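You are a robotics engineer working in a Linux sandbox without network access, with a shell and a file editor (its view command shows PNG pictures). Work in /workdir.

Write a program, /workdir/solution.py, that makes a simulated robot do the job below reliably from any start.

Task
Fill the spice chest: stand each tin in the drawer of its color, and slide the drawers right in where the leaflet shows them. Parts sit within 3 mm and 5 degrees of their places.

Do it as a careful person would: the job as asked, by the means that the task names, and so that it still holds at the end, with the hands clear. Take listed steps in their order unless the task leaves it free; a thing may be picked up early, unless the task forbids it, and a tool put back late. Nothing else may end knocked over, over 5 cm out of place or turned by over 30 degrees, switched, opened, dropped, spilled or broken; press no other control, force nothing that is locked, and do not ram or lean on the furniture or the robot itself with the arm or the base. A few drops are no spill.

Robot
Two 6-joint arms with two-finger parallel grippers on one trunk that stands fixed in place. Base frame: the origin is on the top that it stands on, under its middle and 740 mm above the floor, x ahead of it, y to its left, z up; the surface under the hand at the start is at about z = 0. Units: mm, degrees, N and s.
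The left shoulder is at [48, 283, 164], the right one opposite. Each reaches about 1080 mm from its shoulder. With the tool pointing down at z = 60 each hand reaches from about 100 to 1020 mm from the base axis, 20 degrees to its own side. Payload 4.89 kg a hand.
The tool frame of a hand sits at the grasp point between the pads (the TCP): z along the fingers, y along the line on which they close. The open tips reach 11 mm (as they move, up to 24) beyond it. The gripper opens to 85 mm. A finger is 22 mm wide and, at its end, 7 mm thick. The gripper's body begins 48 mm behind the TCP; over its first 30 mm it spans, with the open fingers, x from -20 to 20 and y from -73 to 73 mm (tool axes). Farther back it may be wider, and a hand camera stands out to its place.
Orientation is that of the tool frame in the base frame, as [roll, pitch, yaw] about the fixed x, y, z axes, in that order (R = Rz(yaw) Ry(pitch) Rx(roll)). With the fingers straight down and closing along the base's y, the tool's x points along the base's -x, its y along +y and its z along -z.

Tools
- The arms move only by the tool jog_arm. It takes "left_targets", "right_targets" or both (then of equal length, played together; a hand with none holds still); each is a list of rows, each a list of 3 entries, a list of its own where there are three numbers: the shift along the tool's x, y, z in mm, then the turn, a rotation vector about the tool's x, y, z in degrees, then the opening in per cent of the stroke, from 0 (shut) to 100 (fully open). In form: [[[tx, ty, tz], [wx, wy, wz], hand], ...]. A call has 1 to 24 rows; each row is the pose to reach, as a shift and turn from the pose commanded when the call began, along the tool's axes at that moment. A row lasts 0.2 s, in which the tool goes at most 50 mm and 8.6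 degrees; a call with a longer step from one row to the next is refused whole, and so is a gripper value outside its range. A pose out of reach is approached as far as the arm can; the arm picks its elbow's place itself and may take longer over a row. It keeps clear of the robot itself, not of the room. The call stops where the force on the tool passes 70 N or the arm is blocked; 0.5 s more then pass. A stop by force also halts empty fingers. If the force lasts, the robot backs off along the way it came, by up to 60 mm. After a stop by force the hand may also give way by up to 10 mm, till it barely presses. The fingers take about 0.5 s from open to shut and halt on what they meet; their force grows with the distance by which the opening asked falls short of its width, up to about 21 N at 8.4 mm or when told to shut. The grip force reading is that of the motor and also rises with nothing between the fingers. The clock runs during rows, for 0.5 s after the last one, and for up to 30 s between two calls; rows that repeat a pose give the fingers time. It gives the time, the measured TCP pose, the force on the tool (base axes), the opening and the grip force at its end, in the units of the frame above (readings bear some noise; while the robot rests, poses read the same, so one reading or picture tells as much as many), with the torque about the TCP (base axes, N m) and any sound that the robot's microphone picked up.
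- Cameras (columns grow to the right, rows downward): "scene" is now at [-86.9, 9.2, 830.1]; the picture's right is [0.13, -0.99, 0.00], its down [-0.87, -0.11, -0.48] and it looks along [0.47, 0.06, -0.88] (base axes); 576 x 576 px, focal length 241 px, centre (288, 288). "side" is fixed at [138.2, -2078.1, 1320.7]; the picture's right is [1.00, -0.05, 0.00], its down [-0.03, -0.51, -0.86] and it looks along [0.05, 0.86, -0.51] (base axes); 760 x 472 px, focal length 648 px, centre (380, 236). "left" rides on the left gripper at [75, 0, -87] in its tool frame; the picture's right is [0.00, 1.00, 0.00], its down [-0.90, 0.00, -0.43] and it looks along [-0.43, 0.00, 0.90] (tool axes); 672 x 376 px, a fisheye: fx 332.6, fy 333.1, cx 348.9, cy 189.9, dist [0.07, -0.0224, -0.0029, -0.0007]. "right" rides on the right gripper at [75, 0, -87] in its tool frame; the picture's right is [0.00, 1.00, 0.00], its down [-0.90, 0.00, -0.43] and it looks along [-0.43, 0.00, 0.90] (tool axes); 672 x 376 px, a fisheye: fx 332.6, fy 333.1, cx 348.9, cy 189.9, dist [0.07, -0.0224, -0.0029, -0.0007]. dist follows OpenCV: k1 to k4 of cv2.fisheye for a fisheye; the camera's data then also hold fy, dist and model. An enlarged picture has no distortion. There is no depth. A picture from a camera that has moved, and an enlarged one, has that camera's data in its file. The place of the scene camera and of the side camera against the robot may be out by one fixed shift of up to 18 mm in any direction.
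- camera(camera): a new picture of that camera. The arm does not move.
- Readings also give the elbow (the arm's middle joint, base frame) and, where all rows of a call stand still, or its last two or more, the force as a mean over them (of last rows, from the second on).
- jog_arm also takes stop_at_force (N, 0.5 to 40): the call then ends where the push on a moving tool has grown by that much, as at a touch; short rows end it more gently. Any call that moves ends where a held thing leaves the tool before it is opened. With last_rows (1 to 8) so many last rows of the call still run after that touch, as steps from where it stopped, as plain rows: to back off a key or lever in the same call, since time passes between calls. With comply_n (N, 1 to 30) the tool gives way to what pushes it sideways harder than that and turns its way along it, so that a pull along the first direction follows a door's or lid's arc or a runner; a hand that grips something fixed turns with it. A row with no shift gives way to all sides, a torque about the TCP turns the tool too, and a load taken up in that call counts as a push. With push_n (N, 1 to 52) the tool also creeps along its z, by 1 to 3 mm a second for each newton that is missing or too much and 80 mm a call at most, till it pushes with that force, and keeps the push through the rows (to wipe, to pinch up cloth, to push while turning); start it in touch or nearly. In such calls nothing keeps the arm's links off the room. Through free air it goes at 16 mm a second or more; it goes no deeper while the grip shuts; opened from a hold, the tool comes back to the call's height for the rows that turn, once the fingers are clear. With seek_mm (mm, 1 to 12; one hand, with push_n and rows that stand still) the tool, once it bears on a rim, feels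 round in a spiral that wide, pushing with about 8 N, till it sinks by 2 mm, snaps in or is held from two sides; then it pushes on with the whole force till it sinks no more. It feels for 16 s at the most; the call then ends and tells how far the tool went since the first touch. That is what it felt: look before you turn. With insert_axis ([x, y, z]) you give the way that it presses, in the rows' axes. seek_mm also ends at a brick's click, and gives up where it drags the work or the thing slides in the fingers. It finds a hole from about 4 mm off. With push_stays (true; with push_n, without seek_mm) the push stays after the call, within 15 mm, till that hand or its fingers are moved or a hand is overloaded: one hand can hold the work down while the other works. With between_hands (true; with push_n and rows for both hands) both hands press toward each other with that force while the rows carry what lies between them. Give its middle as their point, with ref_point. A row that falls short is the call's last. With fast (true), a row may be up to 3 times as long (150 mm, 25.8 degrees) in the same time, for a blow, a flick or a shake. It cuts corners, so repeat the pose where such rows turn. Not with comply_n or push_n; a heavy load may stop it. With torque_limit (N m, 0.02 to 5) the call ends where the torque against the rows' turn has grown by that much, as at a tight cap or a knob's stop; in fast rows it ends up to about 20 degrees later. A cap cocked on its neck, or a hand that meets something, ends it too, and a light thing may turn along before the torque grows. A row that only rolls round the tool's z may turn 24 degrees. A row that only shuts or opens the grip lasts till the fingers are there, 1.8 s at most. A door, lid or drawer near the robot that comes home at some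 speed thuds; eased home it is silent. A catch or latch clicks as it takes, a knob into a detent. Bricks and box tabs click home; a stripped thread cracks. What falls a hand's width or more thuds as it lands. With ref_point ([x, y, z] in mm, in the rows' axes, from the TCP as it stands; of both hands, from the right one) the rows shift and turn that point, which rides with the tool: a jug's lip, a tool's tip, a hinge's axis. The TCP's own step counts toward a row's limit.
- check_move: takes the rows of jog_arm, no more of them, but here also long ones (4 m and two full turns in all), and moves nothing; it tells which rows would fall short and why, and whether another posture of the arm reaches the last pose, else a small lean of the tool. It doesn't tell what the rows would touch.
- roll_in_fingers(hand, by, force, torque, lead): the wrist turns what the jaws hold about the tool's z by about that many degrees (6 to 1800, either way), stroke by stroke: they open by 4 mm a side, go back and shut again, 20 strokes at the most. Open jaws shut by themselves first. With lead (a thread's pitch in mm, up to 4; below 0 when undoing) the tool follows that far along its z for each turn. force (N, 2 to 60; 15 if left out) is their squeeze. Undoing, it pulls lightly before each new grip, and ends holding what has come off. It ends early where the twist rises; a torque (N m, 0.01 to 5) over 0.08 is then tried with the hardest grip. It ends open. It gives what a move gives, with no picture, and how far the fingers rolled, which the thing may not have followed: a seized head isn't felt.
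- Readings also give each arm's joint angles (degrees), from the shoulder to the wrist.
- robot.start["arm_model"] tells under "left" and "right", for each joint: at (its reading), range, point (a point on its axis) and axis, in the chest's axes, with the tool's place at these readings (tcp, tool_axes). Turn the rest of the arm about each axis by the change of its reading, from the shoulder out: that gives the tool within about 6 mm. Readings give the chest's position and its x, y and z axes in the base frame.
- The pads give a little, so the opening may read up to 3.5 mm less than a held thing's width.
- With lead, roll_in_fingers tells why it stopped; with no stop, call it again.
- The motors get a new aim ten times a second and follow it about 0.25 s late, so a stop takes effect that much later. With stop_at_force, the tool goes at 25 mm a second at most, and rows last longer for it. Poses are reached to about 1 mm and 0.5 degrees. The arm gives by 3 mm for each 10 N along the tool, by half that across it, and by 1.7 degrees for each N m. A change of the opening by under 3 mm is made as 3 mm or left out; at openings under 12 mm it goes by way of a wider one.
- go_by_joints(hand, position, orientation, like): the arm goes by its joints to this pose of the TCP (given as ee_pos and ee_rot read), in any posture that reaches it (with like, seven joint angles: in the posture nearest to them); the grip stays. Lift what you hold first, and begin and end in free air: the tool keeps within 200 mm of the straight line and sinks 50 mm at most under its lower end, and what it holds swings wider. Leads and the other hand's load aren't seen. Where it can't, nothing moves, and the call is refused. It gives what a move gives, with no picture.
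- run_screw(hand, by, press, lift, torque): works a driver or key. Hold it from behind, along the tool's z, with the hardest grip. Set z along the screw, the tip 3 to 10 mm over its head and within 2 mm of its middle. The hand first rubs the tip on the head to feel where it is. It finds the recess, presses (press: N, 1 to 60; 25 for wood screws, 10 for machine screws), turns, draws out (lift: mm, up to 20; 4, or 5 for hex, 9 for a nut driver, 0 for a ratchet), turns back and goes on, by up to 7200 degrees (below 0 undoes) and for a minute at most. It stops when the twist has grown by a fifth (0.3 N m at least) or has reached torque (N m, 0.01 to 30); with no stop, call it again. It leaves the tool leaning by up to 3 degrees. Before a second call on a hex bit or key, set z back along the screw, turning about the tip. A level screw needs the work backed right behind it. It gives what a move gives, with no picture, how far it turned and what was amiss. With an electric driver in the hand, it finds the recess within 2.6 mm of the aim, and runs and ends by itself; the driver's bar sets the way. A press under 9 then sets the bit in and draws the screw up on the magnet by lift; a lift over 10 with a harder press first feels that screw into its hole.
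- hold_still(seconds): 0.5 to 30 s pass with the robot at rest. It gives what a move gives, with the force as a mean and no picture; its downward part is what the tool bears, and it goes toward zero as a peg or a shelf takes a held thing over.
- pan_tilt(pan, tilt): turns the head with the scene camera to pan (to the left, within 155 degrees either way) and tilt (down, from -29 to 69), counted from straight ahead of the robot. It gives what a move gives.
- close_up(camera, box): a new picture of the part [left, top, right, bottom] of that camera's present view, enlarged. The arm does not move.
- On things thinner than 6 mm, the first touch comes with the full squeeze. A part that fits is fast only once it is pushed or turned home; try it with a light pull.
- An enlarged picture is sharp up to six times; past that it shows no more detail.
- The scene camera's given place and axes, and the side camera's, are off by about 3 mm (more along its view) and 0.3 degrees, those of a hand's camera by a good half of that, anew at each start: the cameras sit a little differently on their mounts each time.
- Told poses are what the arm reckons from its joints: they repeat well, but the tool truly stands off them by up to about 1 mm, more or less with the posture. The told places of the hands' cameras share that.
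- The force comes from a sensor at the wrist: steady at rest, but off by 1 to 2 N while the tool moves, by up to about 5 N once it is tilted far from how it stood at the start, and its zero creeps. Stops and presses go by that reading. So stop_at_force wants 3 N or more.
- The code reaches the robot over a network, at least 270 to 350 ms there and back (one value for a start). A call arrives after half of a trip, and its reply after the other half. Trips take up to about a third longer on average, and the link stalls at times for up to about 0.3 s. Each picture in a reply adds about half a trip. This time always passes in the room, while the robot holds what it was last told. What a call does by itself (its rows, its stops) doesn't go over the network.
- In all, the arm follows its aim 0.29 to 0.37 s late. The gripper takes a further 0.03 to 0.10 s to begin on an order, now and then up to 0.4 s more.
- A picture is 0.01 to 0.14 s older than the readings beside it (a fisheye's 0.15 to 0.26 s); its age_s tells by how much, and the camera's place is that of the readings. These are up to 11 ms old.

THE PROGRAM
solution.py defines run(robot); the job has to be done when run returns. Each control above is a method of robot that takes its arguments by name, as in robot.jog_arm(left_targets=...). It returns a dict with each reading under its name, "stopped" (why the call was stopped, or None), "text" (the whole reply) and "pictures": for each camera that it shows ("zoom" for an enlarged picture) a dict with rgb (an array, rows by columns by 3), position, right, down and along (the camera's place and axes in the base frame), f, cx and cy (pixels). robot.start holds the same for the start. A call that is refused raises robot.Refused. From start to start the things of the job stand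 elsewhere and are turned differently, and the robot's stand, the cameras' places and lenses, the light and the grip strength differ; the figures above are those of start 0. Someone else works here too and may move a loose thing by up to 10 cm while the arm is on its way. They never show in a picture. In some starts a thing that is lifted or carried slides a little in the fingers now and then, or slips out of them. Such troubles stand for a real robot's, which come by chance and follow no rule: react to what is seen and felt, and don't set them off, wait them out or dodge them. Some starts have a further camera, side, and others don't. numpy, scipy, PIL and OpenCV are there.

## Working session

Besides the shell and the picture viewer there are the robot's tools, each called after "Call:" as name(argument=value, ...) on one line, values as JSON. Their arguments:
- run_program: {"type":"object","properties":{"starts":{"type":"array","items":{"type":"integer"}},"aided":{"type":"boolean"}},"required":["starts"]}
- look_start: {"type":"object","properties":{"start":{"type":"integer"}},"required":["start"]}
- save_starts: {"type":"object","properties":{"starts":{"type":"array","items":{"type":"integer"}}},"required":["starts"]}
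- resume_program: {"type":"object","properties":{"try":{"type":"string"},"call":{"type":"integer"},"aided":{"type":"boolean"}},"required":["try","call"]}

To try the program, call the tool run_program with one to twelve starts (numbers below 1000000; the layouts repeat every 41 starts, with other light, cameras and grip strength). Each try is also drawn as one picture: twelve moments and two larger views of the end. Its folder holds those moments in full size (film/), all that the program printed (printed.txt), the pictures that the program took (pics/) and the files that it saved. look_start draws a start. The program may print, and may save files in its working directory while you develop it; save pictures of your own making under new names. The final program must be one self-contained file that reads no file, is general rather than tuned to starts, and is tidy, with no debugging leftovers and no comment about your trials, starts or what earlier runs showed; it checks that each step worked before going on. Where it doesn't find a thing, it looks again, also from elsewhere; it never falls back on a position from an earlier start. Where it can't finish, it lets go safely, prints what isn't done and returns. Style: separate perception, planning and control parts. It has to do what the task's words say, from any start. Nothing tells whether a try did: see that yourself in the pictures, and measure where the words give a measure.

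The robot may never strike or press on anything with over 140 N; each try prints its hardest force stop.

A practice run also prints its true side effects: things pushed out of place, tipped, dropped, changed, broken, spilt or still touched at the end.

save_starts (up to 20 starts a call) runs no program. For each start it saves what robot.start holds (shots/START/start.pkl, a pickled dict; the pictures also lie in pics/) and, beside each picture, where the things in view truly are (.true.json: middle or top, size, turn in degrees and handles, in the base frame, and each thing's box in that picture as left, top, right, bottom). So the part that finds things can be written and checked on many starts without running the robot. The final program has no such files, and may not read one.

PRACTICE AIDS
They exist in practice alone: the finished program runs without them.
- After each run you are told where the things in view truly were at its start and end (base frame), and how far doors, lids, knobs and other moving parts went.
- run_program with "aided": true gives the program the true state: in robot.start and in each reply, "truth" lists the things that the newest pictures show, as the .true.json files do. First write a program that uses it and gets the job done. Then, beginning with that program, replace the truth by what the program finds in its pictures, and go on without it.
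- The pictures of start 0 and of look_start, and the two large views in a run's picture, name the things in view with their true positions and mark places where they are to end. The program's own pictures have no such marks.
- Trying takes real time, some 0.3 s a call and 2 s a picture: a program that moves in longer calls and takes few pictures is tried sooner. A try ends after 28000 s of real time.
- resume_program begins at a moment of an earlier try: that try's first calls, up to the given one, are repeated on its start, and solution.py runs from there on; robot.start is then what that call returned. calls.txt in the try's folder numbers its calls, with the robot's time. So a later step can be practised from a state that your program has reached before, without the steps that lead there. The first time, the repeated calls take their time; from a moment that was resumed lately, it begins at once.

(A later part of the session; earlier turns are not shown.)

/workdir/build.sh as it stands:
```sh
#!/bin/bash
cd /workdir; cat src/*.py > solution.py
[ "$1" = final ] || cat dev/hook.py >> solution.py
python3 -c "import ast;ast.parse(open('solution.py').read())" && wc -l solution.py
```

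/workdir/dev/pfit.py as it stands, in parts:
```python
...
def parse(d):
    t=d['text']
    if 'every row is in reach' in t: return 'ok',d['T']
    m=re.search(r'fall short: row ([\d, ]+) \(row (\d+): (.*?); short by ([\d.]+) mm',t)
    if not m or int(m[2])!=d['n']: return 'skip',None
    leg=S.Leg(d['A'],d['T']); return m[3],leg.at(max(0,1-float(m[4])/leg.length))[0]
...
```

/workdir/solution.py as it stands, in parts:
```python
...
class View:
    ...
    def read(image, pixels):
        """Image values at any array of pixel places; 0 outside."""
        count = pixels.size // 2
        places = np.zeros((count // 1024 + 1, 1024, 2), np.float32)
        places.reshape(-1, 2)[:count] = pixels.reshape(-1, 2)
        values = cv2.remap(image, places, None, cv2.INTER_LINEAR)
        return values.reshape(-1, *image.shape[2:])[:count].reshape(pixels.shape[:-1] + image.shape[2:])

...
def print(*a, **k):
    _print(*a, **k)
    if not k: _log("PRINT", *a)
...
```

Call:
run_program(starts=[6004,6000,6006,6012,6013,6014,6015,6016,6017,6018,6019,6020], aided=true)

```text
start 6004: the program ran to its end; ended at 838 s after 388 calls; force stops 0; side effects: none; picture: runs/023_start6004/film.png
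truly, at the start (base frame, mm): red spice drawer middle [148.0, -199.0, 35.0], turned 36.0 degrees; cinnamon tin middle [349.0, 260.0, 36.0], turned -90.0 degrees; yellow spice drawer middle [148.0, 181.0, 29.0], turned 2.0 degrees; ginger tin middle [351.0, -265.0, 36.0], turned -150.0 degrees; blue spice drawer middle [172.0, -368.0, 38.0], turned -179.0 degrees; cloves tin middle [344.0, 164.0, 36.0], turned 176.0 degrees; green spice drawer middle [202.0, -78.0, 43.0], turned -7.0 degrees; nutmeg tin middle [245.0, 259.0, 36.0], turned -64.0 degrees; cream spice drawer middle [166.0, 63.0, 38.0], turned -124.0 degrees; allspice tin middle [389.0, -180.0, 36.0], turned -90.0 degrees; spice chest leaflet middle [625.0, -319.0, 133.0], turned -89.0 degrees; spice chest middle [409.0, 0.0, 107.0], turned -90.0 degrees; birch pastry board middle [349.0, 0.0, 7.0], turned -90.0 degrees
truly, at the end (base frame, mm): red spice drawer middle [391.0, 62.0, 71.0], turned -90.0 degrees; cinnamon tin middle [399.0, 62.0, 68.0], turned -90.0 degrees; yellow spice drawer middle [391.0, -1.0, 71.0], turned -90.0 degrees; ginger tin middle [399.0, -2.0, 68.0], turned -91.0 degrees; blue spice drawer middle [391.0, -64.0, 71.0], turned -90.0 degrees; cloves tin middle [400.0, -65.0, 68.0], turned 90.0 degrees; green spice drawer middle [431.0, 31.0, 134.0], turned -90.0 degrees; nutmeg tin middle [441.0, 31.0, 131.0], turned -91.0 degrees; cream spice drawer middle [431.0, -33.0, 134.0], turned -90.0 degrees; allspice tin middle [440.0, -33.0, 131.0], turned -91.0 degrees; spice chest middle [409.0, 0.0, 107.0], turned -90.0 degrees; birch pastry board middle [349.0, 0.0, 7.0], turned -90.0 degrees
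truly, parts that move: red gift box left inner wall turns from 90 (shut) to 0 (open) degrees: 0 at the start, 0 to 0 on the way, 0 at the end
All five drawers are filled and in.

start 6000: the program ran to its end; ended at 817 s after 365 calls; force stops 0; side effects: none; picture: runs/023_start6000/film.png
truly, at the start (base frame, mm): red spice drawer middle [246.0, -190.0, 43.0], turned -90.0 degrees; cinnamon tin middle [370.0, 250.0, 36.0], turned 141.0 degrees; yellow spice drawer middle [264.0, 202.0, 43.0], turned 33.0 degrees; ginger tin middle [408.0, -282.0, 36.0], turned 6.0 degrees; blue spice drawer middle [255.0, -309.0, 43.0], turned 59.0 degrees; cloves tin middle [379.0, 180.0, 36.0], turned -90.0 degrees; green spice drawer middle [170.0, -96.0, 39.0], turned -106.0 degrees; nutmeg tin middle [192.0, 311.0, 36.0], turned -60.0 degrees; cream spice drawer middle [149.0, 76.0, 29.0], turned 8.0 degrees; allspice tin middle [389.0, -180.0, 36.0], turned -90.0 degrees; spice chest middle [409.0, 0.0, 107.0], turned -90.0 degrees; spice chest leaflet middle [652.0, -345.0, 133.0], turned -90.0 degrees; birch pastry board middle [349.0, 0.0, 7.0], turned -90.0 degrees
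truly, at the end (base frame, mm): red spice drawer middle [391.0, 62.0, 71.0], turned -90.0 degrees; cinnamon tin middle [400.0, 62.0, 68.0], turned 90.0 degrees; yellow spice drawer middle [391.0, -1.0, 71.0], turned -90.0 degrees; ginger tin middle [399.0, -2.0, 68.0], turned -89.0 degrees; blue spice drawer middle [391.0, -65.0, 71.0], turned -90.0 degrees; cloves tin middle [400.0, -66.0, 68.0], turned 91.0 degrees; green spice drawer middle [431.0, 31.0, 134.0], turned -90.0 degrees; nutmeg tin middle [440.0, 32.0, 131.0], turned -90.0 degrees; cream spice drawer middle [431.0, -33.0, 134.0], turned -90.0 degrees; allspice tin middle [441.0, -33.0, 131.0], turned 89.0 degrees; spice chest middle [409.0, 0.0, 107.0], turned -90.0 degrees; birch pastry board middle [349.0, 0.0, 7.0], turned -90.0 degrees
Red tin: the red tin slipped out of the fingers.
Green tin: the green tin did not come down as far as it should.
Cream drawer: the cream drawer slipped out of the fingers.
All five drawers are filled and in.

start 6006: the program ran to its end; ended at 716 s after 325 calls; force stops 0; side effects: none; picture: runs/023_start6006/film.png
truly, at the start (base frame, mm): red spice drawer middle [155.0, -34.0, 34.0], turned 180.0 degrees; cinnamon tin middle [348.0, 432.0, 36.0], turned -45.0 degrees; yellow spice drawer middle [246.0, 340.0, 43.0], turned -90.0 degrees; ginger tin middle [381.0, -128.0, 36.0], turned -46.0 degrees; blue spice drawer middle [248.0, -189.0, 43.0], turned 142.0 degrees; cloves tin middle [346.0, 320.0, 36.0], turned 58.0 degrees; green spice drawer middle [254.0, 54.0, 43.0], turned -149.0 degrees; nutmeg tin middle [228.0, 450.0, 36.0], turned -125.0 degrees; cream spice drawer middle [153.0, 248.0, 29.0], turned -167.0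 degrees; allspice tin middle [389.0, -30.0, 36.0], turned -90.0 degrees; spice chest leaflet middle [626.0, -196.0, 133.0], turned -90.0 degrees; spice chest middle [409.0, 150.0, 107.0], turned -90.0 degrees; birch pastry board middle [349.0, 150.0, 7.0], turned -90.0 degrees
truly, at the end (base frame, mm): red spice drawer middle [391.0, 212.0, 71.0], turned -90.0 degrees; cinnamon tin middle [400.0, 213.0, 68.0], turned -91.0 degrees; yellow spice drawer middle [391.0, 150.0, 71.0], turned -90.0 degrees; ginger tin middle [400.0, 150.0, 68.0], turned -91.0 degrees; blue spice drawer middle [391.0, 86.0, 71.0], turned -90.0 degrees; cloves tin middle [401.0, 87.0, 68.0], turned 89.0 degrees; green spice drawer middle [431.0, 181.0, 134.0], turned -90.0 degrees; nutmeg tin middle [441.0, 181.0, 131.0], turned -90.0 degrees; cream spice drawer middle [431.0, 117.0, 134.0], turned -90.0 degrees; allspice tin middle [441.0, 117.0, 131.0], turned -91.0 degrees; spice chest middle [409.0, 150.0, 107.0], turned -90.0 degrees; birch pastry board middle [349.0, 150.0, 7.0], turned -90.0 degrees
truly, parts that move: red gift box left inner wall turns from 90 (shut) to 0 (open) degrees: 0 at the start, 0 to 0 on the way, 0 at the end
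All five drawers are filled and in.

start 6012: the program ran to its end; ended at 748 s after 347 calls; force stops 0; side effects: none; picture: runs/023_start6012/film.png
truly, at the start (base frame, mm): red spice drawer middle [246.0, -90.0, 43.0], turned -90.0 degrees; cinnamon tin middle [339.0, 379.0, 36.0], turned 29.0 degrees; yellow spice drawer middle [273.0, 274.0, 43.0], turned 92.0 degrees; ginger tin middle [405.0, -149.0, 36.0], turned -57.0 degrees; blue spice drawer middle [209.0, -282.0, 43.0], turned 145.0 degrees; cloves tin middle [379.0, 280.0, 36.0], turned -90.0 degrees; green spice drawer middle [157.0, 29.0, 29.0], turned -172.0 degrees; nutmeg tin middle [247.0, 410.0, 36.0], turned 119.0 degrees; cream spice drawer middle [190.0, 162.0, 43.0], turned 60.0 degrees; allspice tin middle [416.0, -70.0, 36.0], turned -30.0 degrees; spice chest leaflet middle [629.0, -143.0, 133.0], turned -88.0 degrees; spice chest middle [409.0, 100.0, 107.0], turned -90.0 degrees; birch pastry board middle [349.0, 100.0, 7.0], turned -90.0 degrees
truly, at the end (base frame, mm): red spice drawer middle [391.0, 163.0, 71.0], turned -90.0 degrees; cinnamon tin middle [400.0, 164.0, 68.0], turned 90.0 degrees; yellow spice drawer middle [391.0, 99.0, 71.0], turned -90.0 degrees; ginger tin middle [401.0, 100.0, 68.0], turned 89.0 degrees; blue spice drawer middle [391.0, 35.0, 71.0], turned -90.0 degrees; cloves tin middle [400.0, 35.0, 68.0], turned -89.0 degrees; green spice drawer middle [431.0, 131.0, 134.0], turned -90.0 degrees; nutmeg tin middle [440.0, 131.0, 131.0], turned -89.0 degrees; cream spice drawer middle [431.0, 67.0, 134.0], turned -90.0 degrees; allspice tin middle [441.0, 67.0, 131.0], turned -91.0 degrees; spice chest middle [409.0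, 100.0, 107.0], turned -90.0 degrees; birch pastry board middle [349.0, 100.0, 7.0], turned -90.0 degrees
truly, parts that move: red gift box left inner wall turns from 90 (shut) to 0 (open) degrees: 0 at the start, 0 to 0 on the way, 0 at the end
Green tin: the fingers did not close on the green tin as they should.
All five drawers are filled and in.

start 6013: the program ran to its end; ended at 828 s after 374 calls; force stops 0; side effects: none; picture: runs/023_start6013/film.png
truly, at the start (base frame, mm): red spice drawer middle [147.0, -184.0, 29.0], turned 13.0 degrees; cinnamon tin middle [366.0, 283.0, 36.0], turned -4.0 degrees; yellow spice drawer middle [143.0, 182.0, 29.0], turned 80.0 degrees; ginger tin middle [369.0, -260.0, 36.0], turned -90.0 degrees; blue spice drawer middle [174.0, -323.0, 39.0], turned -74.0 degrees; cloves tin middle [349.0, 187.0, 36.0], turned -80.0 degrees; green spice drawer middle [145.0, -20.0, 29.0], turned 103.0 degrees; nutmeg tin middle [197.0, 310.0, 36.0], turned 101.0 degrees; cream spice drawer middle [265.0, 97.0, 43.0], turned 5.0 degrees; allspice tin middle [385.0, -167.0, 36.0], turned -2.0 degrees; spice chest leaflet middle [625.0, -324.0, 133.0], turned -91.0 degrees; spice chest middle [409.0, 0.0, 107.0], turned -90.0 degrees; birch pastry board middle [349.0, 0.0, 7.0], turned -90.0 degrees
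truly, at the end (base frame, mm): red spice drawer middle [391.0, 63.0, 71.0], turned -90.0 degrees; cinnamon tin middle [401.0, 63.0, 68.0], turned -91.0 degrees; yellow spice drawer middle [391.0, 0.0, 71.0], turned -90.0 degrees; ginger tin middle [401.0, -1.0, 68.0], turned -91.0 degrees; blue spice drawer middle [391.0, -64.0, 71.0], turned -90.0 degrees; cloves tin middle [400.0, -64.0, 68.0], turned -91.0 degrees; green spice drawer middle [431.0, 32.0, 134.0], turned -90.0 degrees; nutmeg tin middle [440.0, 32.0, 131.0], turned -91.0 degrees; cream spice drawer middle [431.0, -32.0, 134.0], turned -90.0 degrees; allspice tin middle [440.0, -32.0, 131.0], turned -91.0 degrees; spice chest middle [409.0, 0.0, 107.0], turned -90.0 degrees; birch pastry board middle [349.0, 0.0, 7.0], turned -90.0 degrees
truly, parts that move: red gift box left inner wall turns from 90 (shut) to 0 (open) degrees: 0 at the start, 0 to 0 on the way, 0 at the end
All five drawers are filled and in.

start 6014: the program ran to its end; ended at 776 s after 350 calls; force stops 0; side effects: none; picture: runs/023_start6014/film.png
truly, at the start (base frame, mm): red spice drawer middle [173.0, -121.0, 43.0], turned 10.0 degrees; cinnamon tin middle [307.0, 396.0, 36.0], turned -172.0 degrees; yellow spice drawer middle [146.0, 287.0, 43.0], turned -155.0 degrees; ginger tin middle [306.0, -149.0, 36.0], turned 138.0 degrees; blue spice drawer middle [217.0, -251.0, 43.0], turned -59.0 degrees; cloves tin middle [329.0, 280.0, 36.0], turned -90.0 degrees; green spice drawer middle [139.0, -6.0, 43.0], turned 111.0 degrees; nutmeg tin middle [224.0, 396.0, 36.0], turned 131.0 degrees; cream spice drawer middle [219.0, 141.0, 43.0], turned 9.0 degrees; allspice tin middle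 [339.0, -80.0, 36.0], turned -90.0 degrees; spice chest leaflet middle [587.0, -226.0, 133.0], turned -86.0 degrees; spice chest middle [359.0, 100.0, 107.0], turned -90.0 degrees; birch pastry board middle [299.0, 100.0, 7.0], turned -90.0 degrees
truly, at the end (base frame, mm): red spice drawer middle [341.0, 162.0, 71.0], turned -90.0 degrees; cinnamon tin middle [351.0, 163.0, 68.0], turned 91.0 degrees; yellow spice drawer middle [341.0, 99.0, 71.0], turned -90.0 degrees; ginger tin middle [352.0, 99.0, 68.0], turned -90.0 degrees; blue spice drawer middle [341.0, 36.0, 71.0], turned -90.0 degrees; cloves tin middle [349.0, 35.0, 68.0], turned -90.0 degrees; green spice drawer middle [381.0, 131.0, 134.0], turned -90.0 degrees; nutmeg tin middle [391.0, 130.0, 131.0], turned -89.0 degrees; cream spice drawer middle [381.0, 67.0, 134.0], turned -90.0 degrees; allspice tin middle [390.0, 66.0, 131.0], turned -89.0 degrees; spice chest middle [359.0, 100.0, 107.0], turned -90.0 degrees; birch pastry board middle [299.0, 100.0, 7.0], turned -90.0 degrees
truly, parts that move: red gift box left inner wall turns from 90 (shut) to 0 (open) degrees: 0 at the start, 0 to 0 on the way, 0 at the end
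All five drawers are filled and in.

start 6015: the program ran to its end; ended at 751 s after 351 calls; force stops 0; side effects: none; picture: runs/023_start6015/film.png
truly, at the start (base frame, mm): red spice drawer middle [154.0, -90.0, 36.0], turned -35.0 degrees; cinnamon tin middle [359.0, 377.0, 36.0], turned 156.0 degrees; yellow spice drawer middle [242.0, 298.0, 43.0], turned 127.0 degrees; ginger tin middle [401.0, -154.0, 36.0], turned -58.0 degrees; blue spice drawer middle [174.0, -211.0, 39.0], turned -74.0 degrees; cloves tin middle [344.0, 262.0, 36.0], turned -155.0 degrees; green spice drawer middle [264.0, 54.0, 43.0], turned -33.0 degrees; nutmeg tin middle [201.0, 413.0, 36.0], turned -109.0 degrees; cream spice drawer middle [164.0, 186.0, 37.0], turned 164.0 degrees; allspice tin middle [389.0, -80.0, 36.0], turned -90.0 degrees; spice chest leaflet middle [638.0, -217.0, 133.0], turned -86.0 degrees; spice chest middle [409.0, 100.0, 107.0], turned -90.0 degrees; birch pastry board middle [349.0, 100.0, 7.0], turned -90.0 degrees
truly, at the end (base frame, mm): red spice drawer middle [391.0, 162.0, 71.0], turned -90.0 degrees; cinnamon tin middle [401.0, 162.0, 68.0], turned 89.0 degrees; yellow spice drawer middle [391.0, 99.0, 71.0], turned -90.0 degrees; ginger tin middle [400.0, 99.0, 68.0], turned 90.0 degrees; blue spice drawer middle [391.0, 35.0, 71.0], turned -90.0 degrees; cloves tin middle [400.0, 36.0, 68.0], turned -90.0 degrees; green spice drawer middle [431.0, 131.0, 134.0], turned -90.0 degrees; nutmeg tin middle [440.0, 131.0, 131.0], turned -90.0 degrees; cream spice drawer middle [431.0, 67.0, 134.0], turned -90.0 degrees; allspice tin middle [440.0, 66.0, 131.0], turned -90.0 degrees; spice chest middle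 [409.0, 100.0, 107.0], turned -90.0 degrees; birch pastry board middle [349.0, 100.0, 7.0], turned -90.0 degrees
All five drawers are filled and in.

start 6016: the program ran to its end; ended at 680 s after 314 calls; force stops 0; side effects: none; picture: runs/023_start6016/film.png
truly, at the start (base frame, mm): red spice drawer middle [170.0, -89.0, 39.0], turned 50.0 degrees; cinnamon tin middle [368.0, 381.0, 36.0], turned 117.0 degrees; yellow spice drawer middle [246.0, 290.0, 43.0], turned -90.0 degrees; ginger tin middle [374.0, -138.0, 36.0], turned 143.0 degrees; blue spice drawer middle [264.0, -249.0, 43.0], turned -15.0 degrees; cloves tin middle [397.0, 295.0, 36.0], turned -150.0 degrees; green spice drawer middle [235.0, 39.0, 43.0], turned -99.0 degrees; nutmeg tin middle [244.0, 433.0, 36.0], turned 57.0 degrees; cream spice drawer middle [162.0, 197.0, 38.0], turned 104.0 degrees; allspice tin middle [407.0, -55.0, 36.0], turned 175.0 degrees; spice chest leaflet middle [653.0, -156.0, 133.0], turned -90.0 degrees; spice chest middle [409.0, 100.0, 107.0], turned -90.0 degrees; birch pastry board middle [349.0, 100.0, 7.0], turned -90.0 degrees
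truly, at the end (base frame, mm): red spice drawer middle [391.0, 163.0, 71.0], turned -90.0 degrees; cinnamon tin middle [399.0, 163.0, 68.0], turned 90.0 degrees; yellow spice drawer middle [391.0, 99.0, 71.0], turned -90.0 degrees; ginger tin middle [400.0, 99.0, 68.0], turned 90.0 degrees; blue spice drawer middle [391.0, 36.0, 71.0], turned -90.0 degrees; cloves tin middle [400.0, 36.0, 68.0], turned -90.0 degrees; green spice drawer middle [431.0, 131.0, 134.0], turned -90.0 degrees; nutmeg tin middle [440.0, 131.0, 131.0], turned 89.0 degrees; cream spice drawer middle [431.0, 68.0, 134.0], turned -90.0 degrees; allspice tin middle [441.0, 66.0, 131.0], turned -89.0 degrees; spice chest middle [409.0, 100.0, 107.0], turned -90.0 degrees; birch pastry board middle [349.0, 100.0, 7.0], turned -90.0 degrees
truly, parts that move: red gift box left inner wall turns from 90 (shut) to 0 (open) degrees: 0 at the start, 0 to 0 on the way, 0 at the end
All five drawers are filled and in.

start 6017: the program ran to its end; ended at 879 s after 398 calls; force stops 0; side effects: none; picture: runs/023_start6017/film.png
truly, at the start (base frame, mm): red spice drawer middle [125.0, -159.0, 40.0], turned 142.0 degrees; cinnamon tin middle [280.0, 305.0, 36.0], turned -148.0 degrees; yellow spice drawer middle [122.0, 182.0, 38.0], turned -105.0 degrees; ginger tin middle [343.0, -275.0, 36.0], turned 60.0 degrees; blue spice drawer middle [202.0, -321.0, 43.0], turned 135.0 degrees; cloves tin middle [336.0, 221.0, 36.0], turned 66.0 degrees; green spice drawer middle [123.0, -44.0, 39.0], turned 80.0 degrees; nutmeg tin middle [124.0, 299.0, 32.0], turned 95.0 degrees; cream spice drawer middle [195.0, 90.0, 43.0], turned -90.0 degrees; allspice tin middle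 [339.0, -180.0, 36.0], turned -90.0 degrees; spice chest leaflet middle [580.0, -364.0, 133.0], turned -90.0 degrees; spice chest middle [359.0, 0.0, 107.0], turned -90.0 degrees; birch pastry board middle [299.0, 0.0, 7.0], turned -90.0 degrees
truly, at the end (base frame, mm): red spice drawer middle [341.0, 63.0, 71.0], turned -90.0 degrees; cinnamon tin middle [350.0, 63.0, 68.0], turned -90.0 degrees; yellow spice drawer middle [341.0, -1.0, 71.0], turned -90.0 degrees; ginger tin middle [350.0, -1.0, 68.0], turned 89.0 degrees; blue spice drawer middle [341.0, -64.0, 71.0], turned -90.0 degrees; cloves tin middle [351.0, -63.0, 68.0], turned -90.0 degrees; green spice drawer middle [381.0, 31.0, 134.0], turned -90.0 degrees; nutmeg tin middle [389.0, 32.0, 131.0], turned -90.0 degrees; cream spice drawer middle [381.0, -33.0, 134.0], turned -90.0 degrees; allspice tin middle [391.0, -32.0, 131.0], turned -91.0 degrees; spice chest middle [359.0, 0.0, 107.0], turned -90.0 degrees; birch pastry board middle [299.0, 0.0, 7.0], turned -90.0 degrees
All five drawers are filled and in.

start 6018: the program ran to its end; ended at 764 s after 343 calls; force stops 0; side effects: none; picture: runs/023_start6018/film.png
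truly, at the start (base frame, mm): red spice drawer middle [266.0, -83.0, 43.0], turned -90.0 degrees; cinnamon tin middle [293.0, 380.0, 36.0], turned 153.0 degrees; yellow spice drawer middle [242.0, 291.0, 43.0], turned 93.0 degrees; ginger tin middle [407.0, -157.0, 36.0], turned -177.0 degrees; blue spice drawer middle [262.0, -259.0, 43.0], turned 80.0 degrees; cloves tin middle [340.0, 292.0, 36.0], turned -115.0 degrees; green spice drawer middle [168.0, 24.0, 37.0], turned 173.0 degrees; nutmeg tin middle [206.0, 388.0, 36.0], turned 156.0 degrees; cream spice drawer middle [176.0, 141.0, 40.0], turned -31.0 degrees; allspice tin middle [389.0, -80.0, 36.0], turned -90.0 degrees; spice chest leaflet middle [627.0, -201.0, 133.0], turned -88.0 degrees; spice chest middle [409.0, 100.0, 107.0], turned -90.0 degrees; birch pastry board middle [349.0, 100.0, 7.0], turned -90.0 degrees
truly, at the end (base frame, mm): red spice drawer middle [391.0, 163.0, 71.0], turned -90.0 degrees; cinnamon tin middle [401.0, 163.0, 68.0], turned 89.0 degrees; yellow spice drawer middle [391.0, 99.0, 71.0], turned -90.0 degrees; ginger tin middle [400.0, 99.0, 68.0], turned 90.0 degrees; blue spice drawer middle [391.0, 35.0, 71.0], turned -90.0 degrees; cloves tin middle [401.0, 35.0, 68.0], turned -90.0 degrees; green spice drawer middle [431.0, 131.0, 134.0], turned -90.0 degrees; nutmeg tin middle [441.0, 131.0, 131.0], turned -90.0 degrees; cream spice drawer middle [431.0, 67.0, 134.0], turned -90.0 degrees; allspice tin middle [440.0, 67.0, 131.0], turned -90.0 degrees; spice chest middle [409.0, 100.0, 107.0], turned -90.0 degrees; birch pastry board middle [349.0, 100.0, 7.0], turned -90.0 degrees
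truly, parts that move: red gift box left inner wall turns from 90 (shut) to 0 (open) degrees: 0 at the start, 0 to 0 on the way, 0 at the end
Red tin: the red tin slipped out of the fingers.
All five drawers are filled and in.

start 6019: the program ran to its end; ended at 882 s after 373 calls; force stops 0; side effects: none; picture: runs/023_start6019/film.png
truly, at the start (base frame, mm): red spice drawer middle [191.0, -136.0, 43.0], turned 106.0 degrees; cinnamon tin middle [288.0, 378.0, 36.0], turned -49.0 degrees; yellow spice drawer middle [92.0, 288.0, 29.0], turned -139.0 degrees; ginger tin middle [361.0, -153.0, 36.0], turned 122.0 degrees; blue spice drawer middle [141.0, -269.0, 43.0], turned 161.0 degrees; cloves tin middle [232.0, 270.0, 36.0], turned 84.0 degrees; green spice drawer middle [175.0, 6.0, 43.0], turned 103.0 degrees; nutmeg tin middle [195.0, 353.0, 36.0], turned 97.0 degrees; cream spice drawer middle [163.0, 141.0, 43.0], turned -42.0 degrees; allspice tin middle [347.0, -60.0, 36.0], turned 176.0 degrees; spice chest leaflet middle [600.0, -113.0, 133.0], turned -91.0 degrees; spice chest middle [359.0, 100.0, 107.0], turned -90.0 degrees
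truly, at the end (base frame, mm): red spice drawer middle [341.0, 163.0, 71.0], turned -90.0 degrees; cinnamon tin middle [351.0, 163.0, 68.0], turned 90.0 degrees; yellow spice drawer middle [341.0, 99.0, 71.0], turned -90.0 degrees; ginger tin middle [350.0, 99.0, 68.0], turned 90.0 degrees; blue spice drawer middle [341.0, 36.0, 71.0], turned -90.0 degrees; cloves tin middle [351.0, 36.0, 68.0], turned 90.0 degrees; green spice drawer middle [381.0, 131.0, 134.0], turned -90.0 degrees; nutmeg tin middle [390.0, 131.0, 131.0], turned 89.0 degrees; cream spice drawer middle [381.0, 67.0, 134.0], turned -90.0 degrees; allspice tin middle [391.0, 67.0, 131.0], turned 89.0 degrees; spice chest middle [359.0, 100.0, 107.0], turned -90.0 degrees; birch pastry board middle [299.0, 100.0, 7.0], turned -90.0 degrees
truly, parts that move: red gift box left inner wall turns from 90 (shut) to 0 (open) degrees: 0 at the start, 0 to 0 on the way, 0 at the end; red gift box left wall top turns from 90 (shut) to 0 (open) degrees: 0 at the start, 0 to 0 on the way, 0 at the end
Blue tin: the blue tin slipped out of the fingers.
All five drawers are filled and in.

start 6020: the program ran to its end; ended at 906 s after 407 calls; force stops 0; side effects: none; picture: runs/023_start6020/film.png
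truly, at the start (base frame, mm): red spice drawer middle [172.0, -77.0, 38.0], turned -87.0 degrees; cinnamon tin middle [366.0, 391.0, 36.0], turned -1.0 degrees; yellow spice drawer middle [209.0, 357.0, 43.0], turned -163.0 degrees; ginger tin middle [337.0, -123.0, 36.0], turned 156.0 degrees; blue spice drawer middle [209.0, -181.0, 43.0], turned -111.0 degrees; cloves tin middle [416.0, 314.0, 36.0], turned -171.0 degrees; green spice drawer middle [144.0, 115.0, 29.0], turned 53.0 degrees; nutmeg tin middle [253.0, 459.0, 36.0], turned 22.0 degrees; cream spice drawer middle [148.0, 242.0, 29.0], turned 51.0 degrees; allspice tin middle [389.0, -30.0, 36.0], turned -90.0 degrees; spice chest middle [409.0, 150.0, 107.0], turned -90.0 degrees; birch pastry board middle [349.0, 150.0, 7.0], turned -90.0 degrees; spice chest leaflet middle [635.0, -171.0, 133.0], turned -92.0 degrees
truly, at the end (base frame, mm): red spice drawer middle [391.0, 213.0, 71.0], turned -90.0 degrees; cinnamon tin middle [400.0, 212.0, 68.0], turned -91.0 degrees; yellow spice drawer middle [391.0, 149.0, 71.0], turned -90.0 degrees; ginger tin middle [401.0, 149.0, 68.0], turned 90.0 degrees; blue spice drawer middle [391.0, 86.0, 71.0], turned -90.0 degrees; cloves tin middle [399.0, 85.0, 68.0], turned -90.0 degrees; green spice drawer middle [431.0, 181.0, 134.0], turned -90.0 degrees; nutmeg tin middle [441.0, 181.0, 131.0], turned -90.0 degrees; cream spice drawer middle [431.0, 117.0, 134.0], turned -90.0 degrees; allspice tin middle [440.0, 116.0, 131.0], turned -90.0 degrees; spice chest middle [409.0, 150.0, 107.0], turned -90.0 degrees; birch pastry board middle [349.0, 150.0, 7.0], turned -90.0 degrees
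truly, parts that move: red gift box left inner wall turns from 90 (shut) to 0 (open) degrees: 0 at the start, 0 to 0 on the way, 0 at the end
All five drawers are filled and in.
```

```bash
cd /workdir && ./build.sh final && wc -l solution.py && grep -nE "dev hook|open\(|pickle|truth|start0|trial" solution.py | head; awk 'length>120' solution.py | head; python -m pyflakes solution.py 2>&1 | head
```

```text
2284 solution.py
2284 solution.py
python3.13: No module named pyflakes
```

```bash
cd /workdir && cp solution.py dev/final_024.py && python - <<'E'
import ast,re
s=open('solution.py').read()
t=ast.parse(s)
names=[]
for n in ast.walk(t):
    if isinstance(n,(ast.FunctionDef,ast.ClassDef)): names.append(n.name)
for n in t.body:
    if isinstance(n,ast.Assign):
        for x in n.targets:
            for y in ast.walk(x):
                if isinstance(y,ast.Name): names.append(y.id)
    if isinstance(n,(ast.Import,ast.ImportFrom)):
        for a in n.names: names.append((a.asname or a.name).split('.')[0])
for k in sorted(set(names)):
    if len(re.findall(r'\b'+k+r'\b',s))<2: print('unused',k)
print([l for l in s.splitlines() if 'print(' in l])
E
head -40 solution.py
```

```text
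['        print(f"{subject}: {trouble}.")', '            print(f"The {thing.name} was not found.")', '            print(f"No way was found to go on with the {colour} drawer.")', '    print(f"Not done: {\', \'.join(open_steps)}." if open_steps else "All five drawers are filled and in.")']
"""Fill the spice chest: each tin into the drawer of its colour, each drawer into its bay.

The file has five parts: geometry, models, perception, planning and control; the job
itself is put together from them at the end. Units are mm, degrees and N. A pose is a
4 x 4 matrix in the robot's base frame.
"""
import contextlib
import copy
import functools
import itertools
from dataclasses import dataclass, field

import cv2
import numpy as np
from numpy.lib.stride_tricks import sliding_window_view
from scipy.spatial.transform import Rotation


# ======================================================================================
# Geometry
# ======================================================================================

X, Y, Z = np.eye(3)


def unit(v):
    return v / (np.sqrt(dot(v, v))[..., None] + 1e-12)


def dot(a, b):
    return np.einsum("...i,...i->...", a, b)


def turn(vector):
    """Rotation matrix of a rotation vector in degrees."""
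    return Rotation.from_rotvec(np.asarray(vector, float), degrees=True).as_matrix()


def turn_vector(rot):
    return Rotation.from_matrix(rot).as_rotvec(degrees=True)
```

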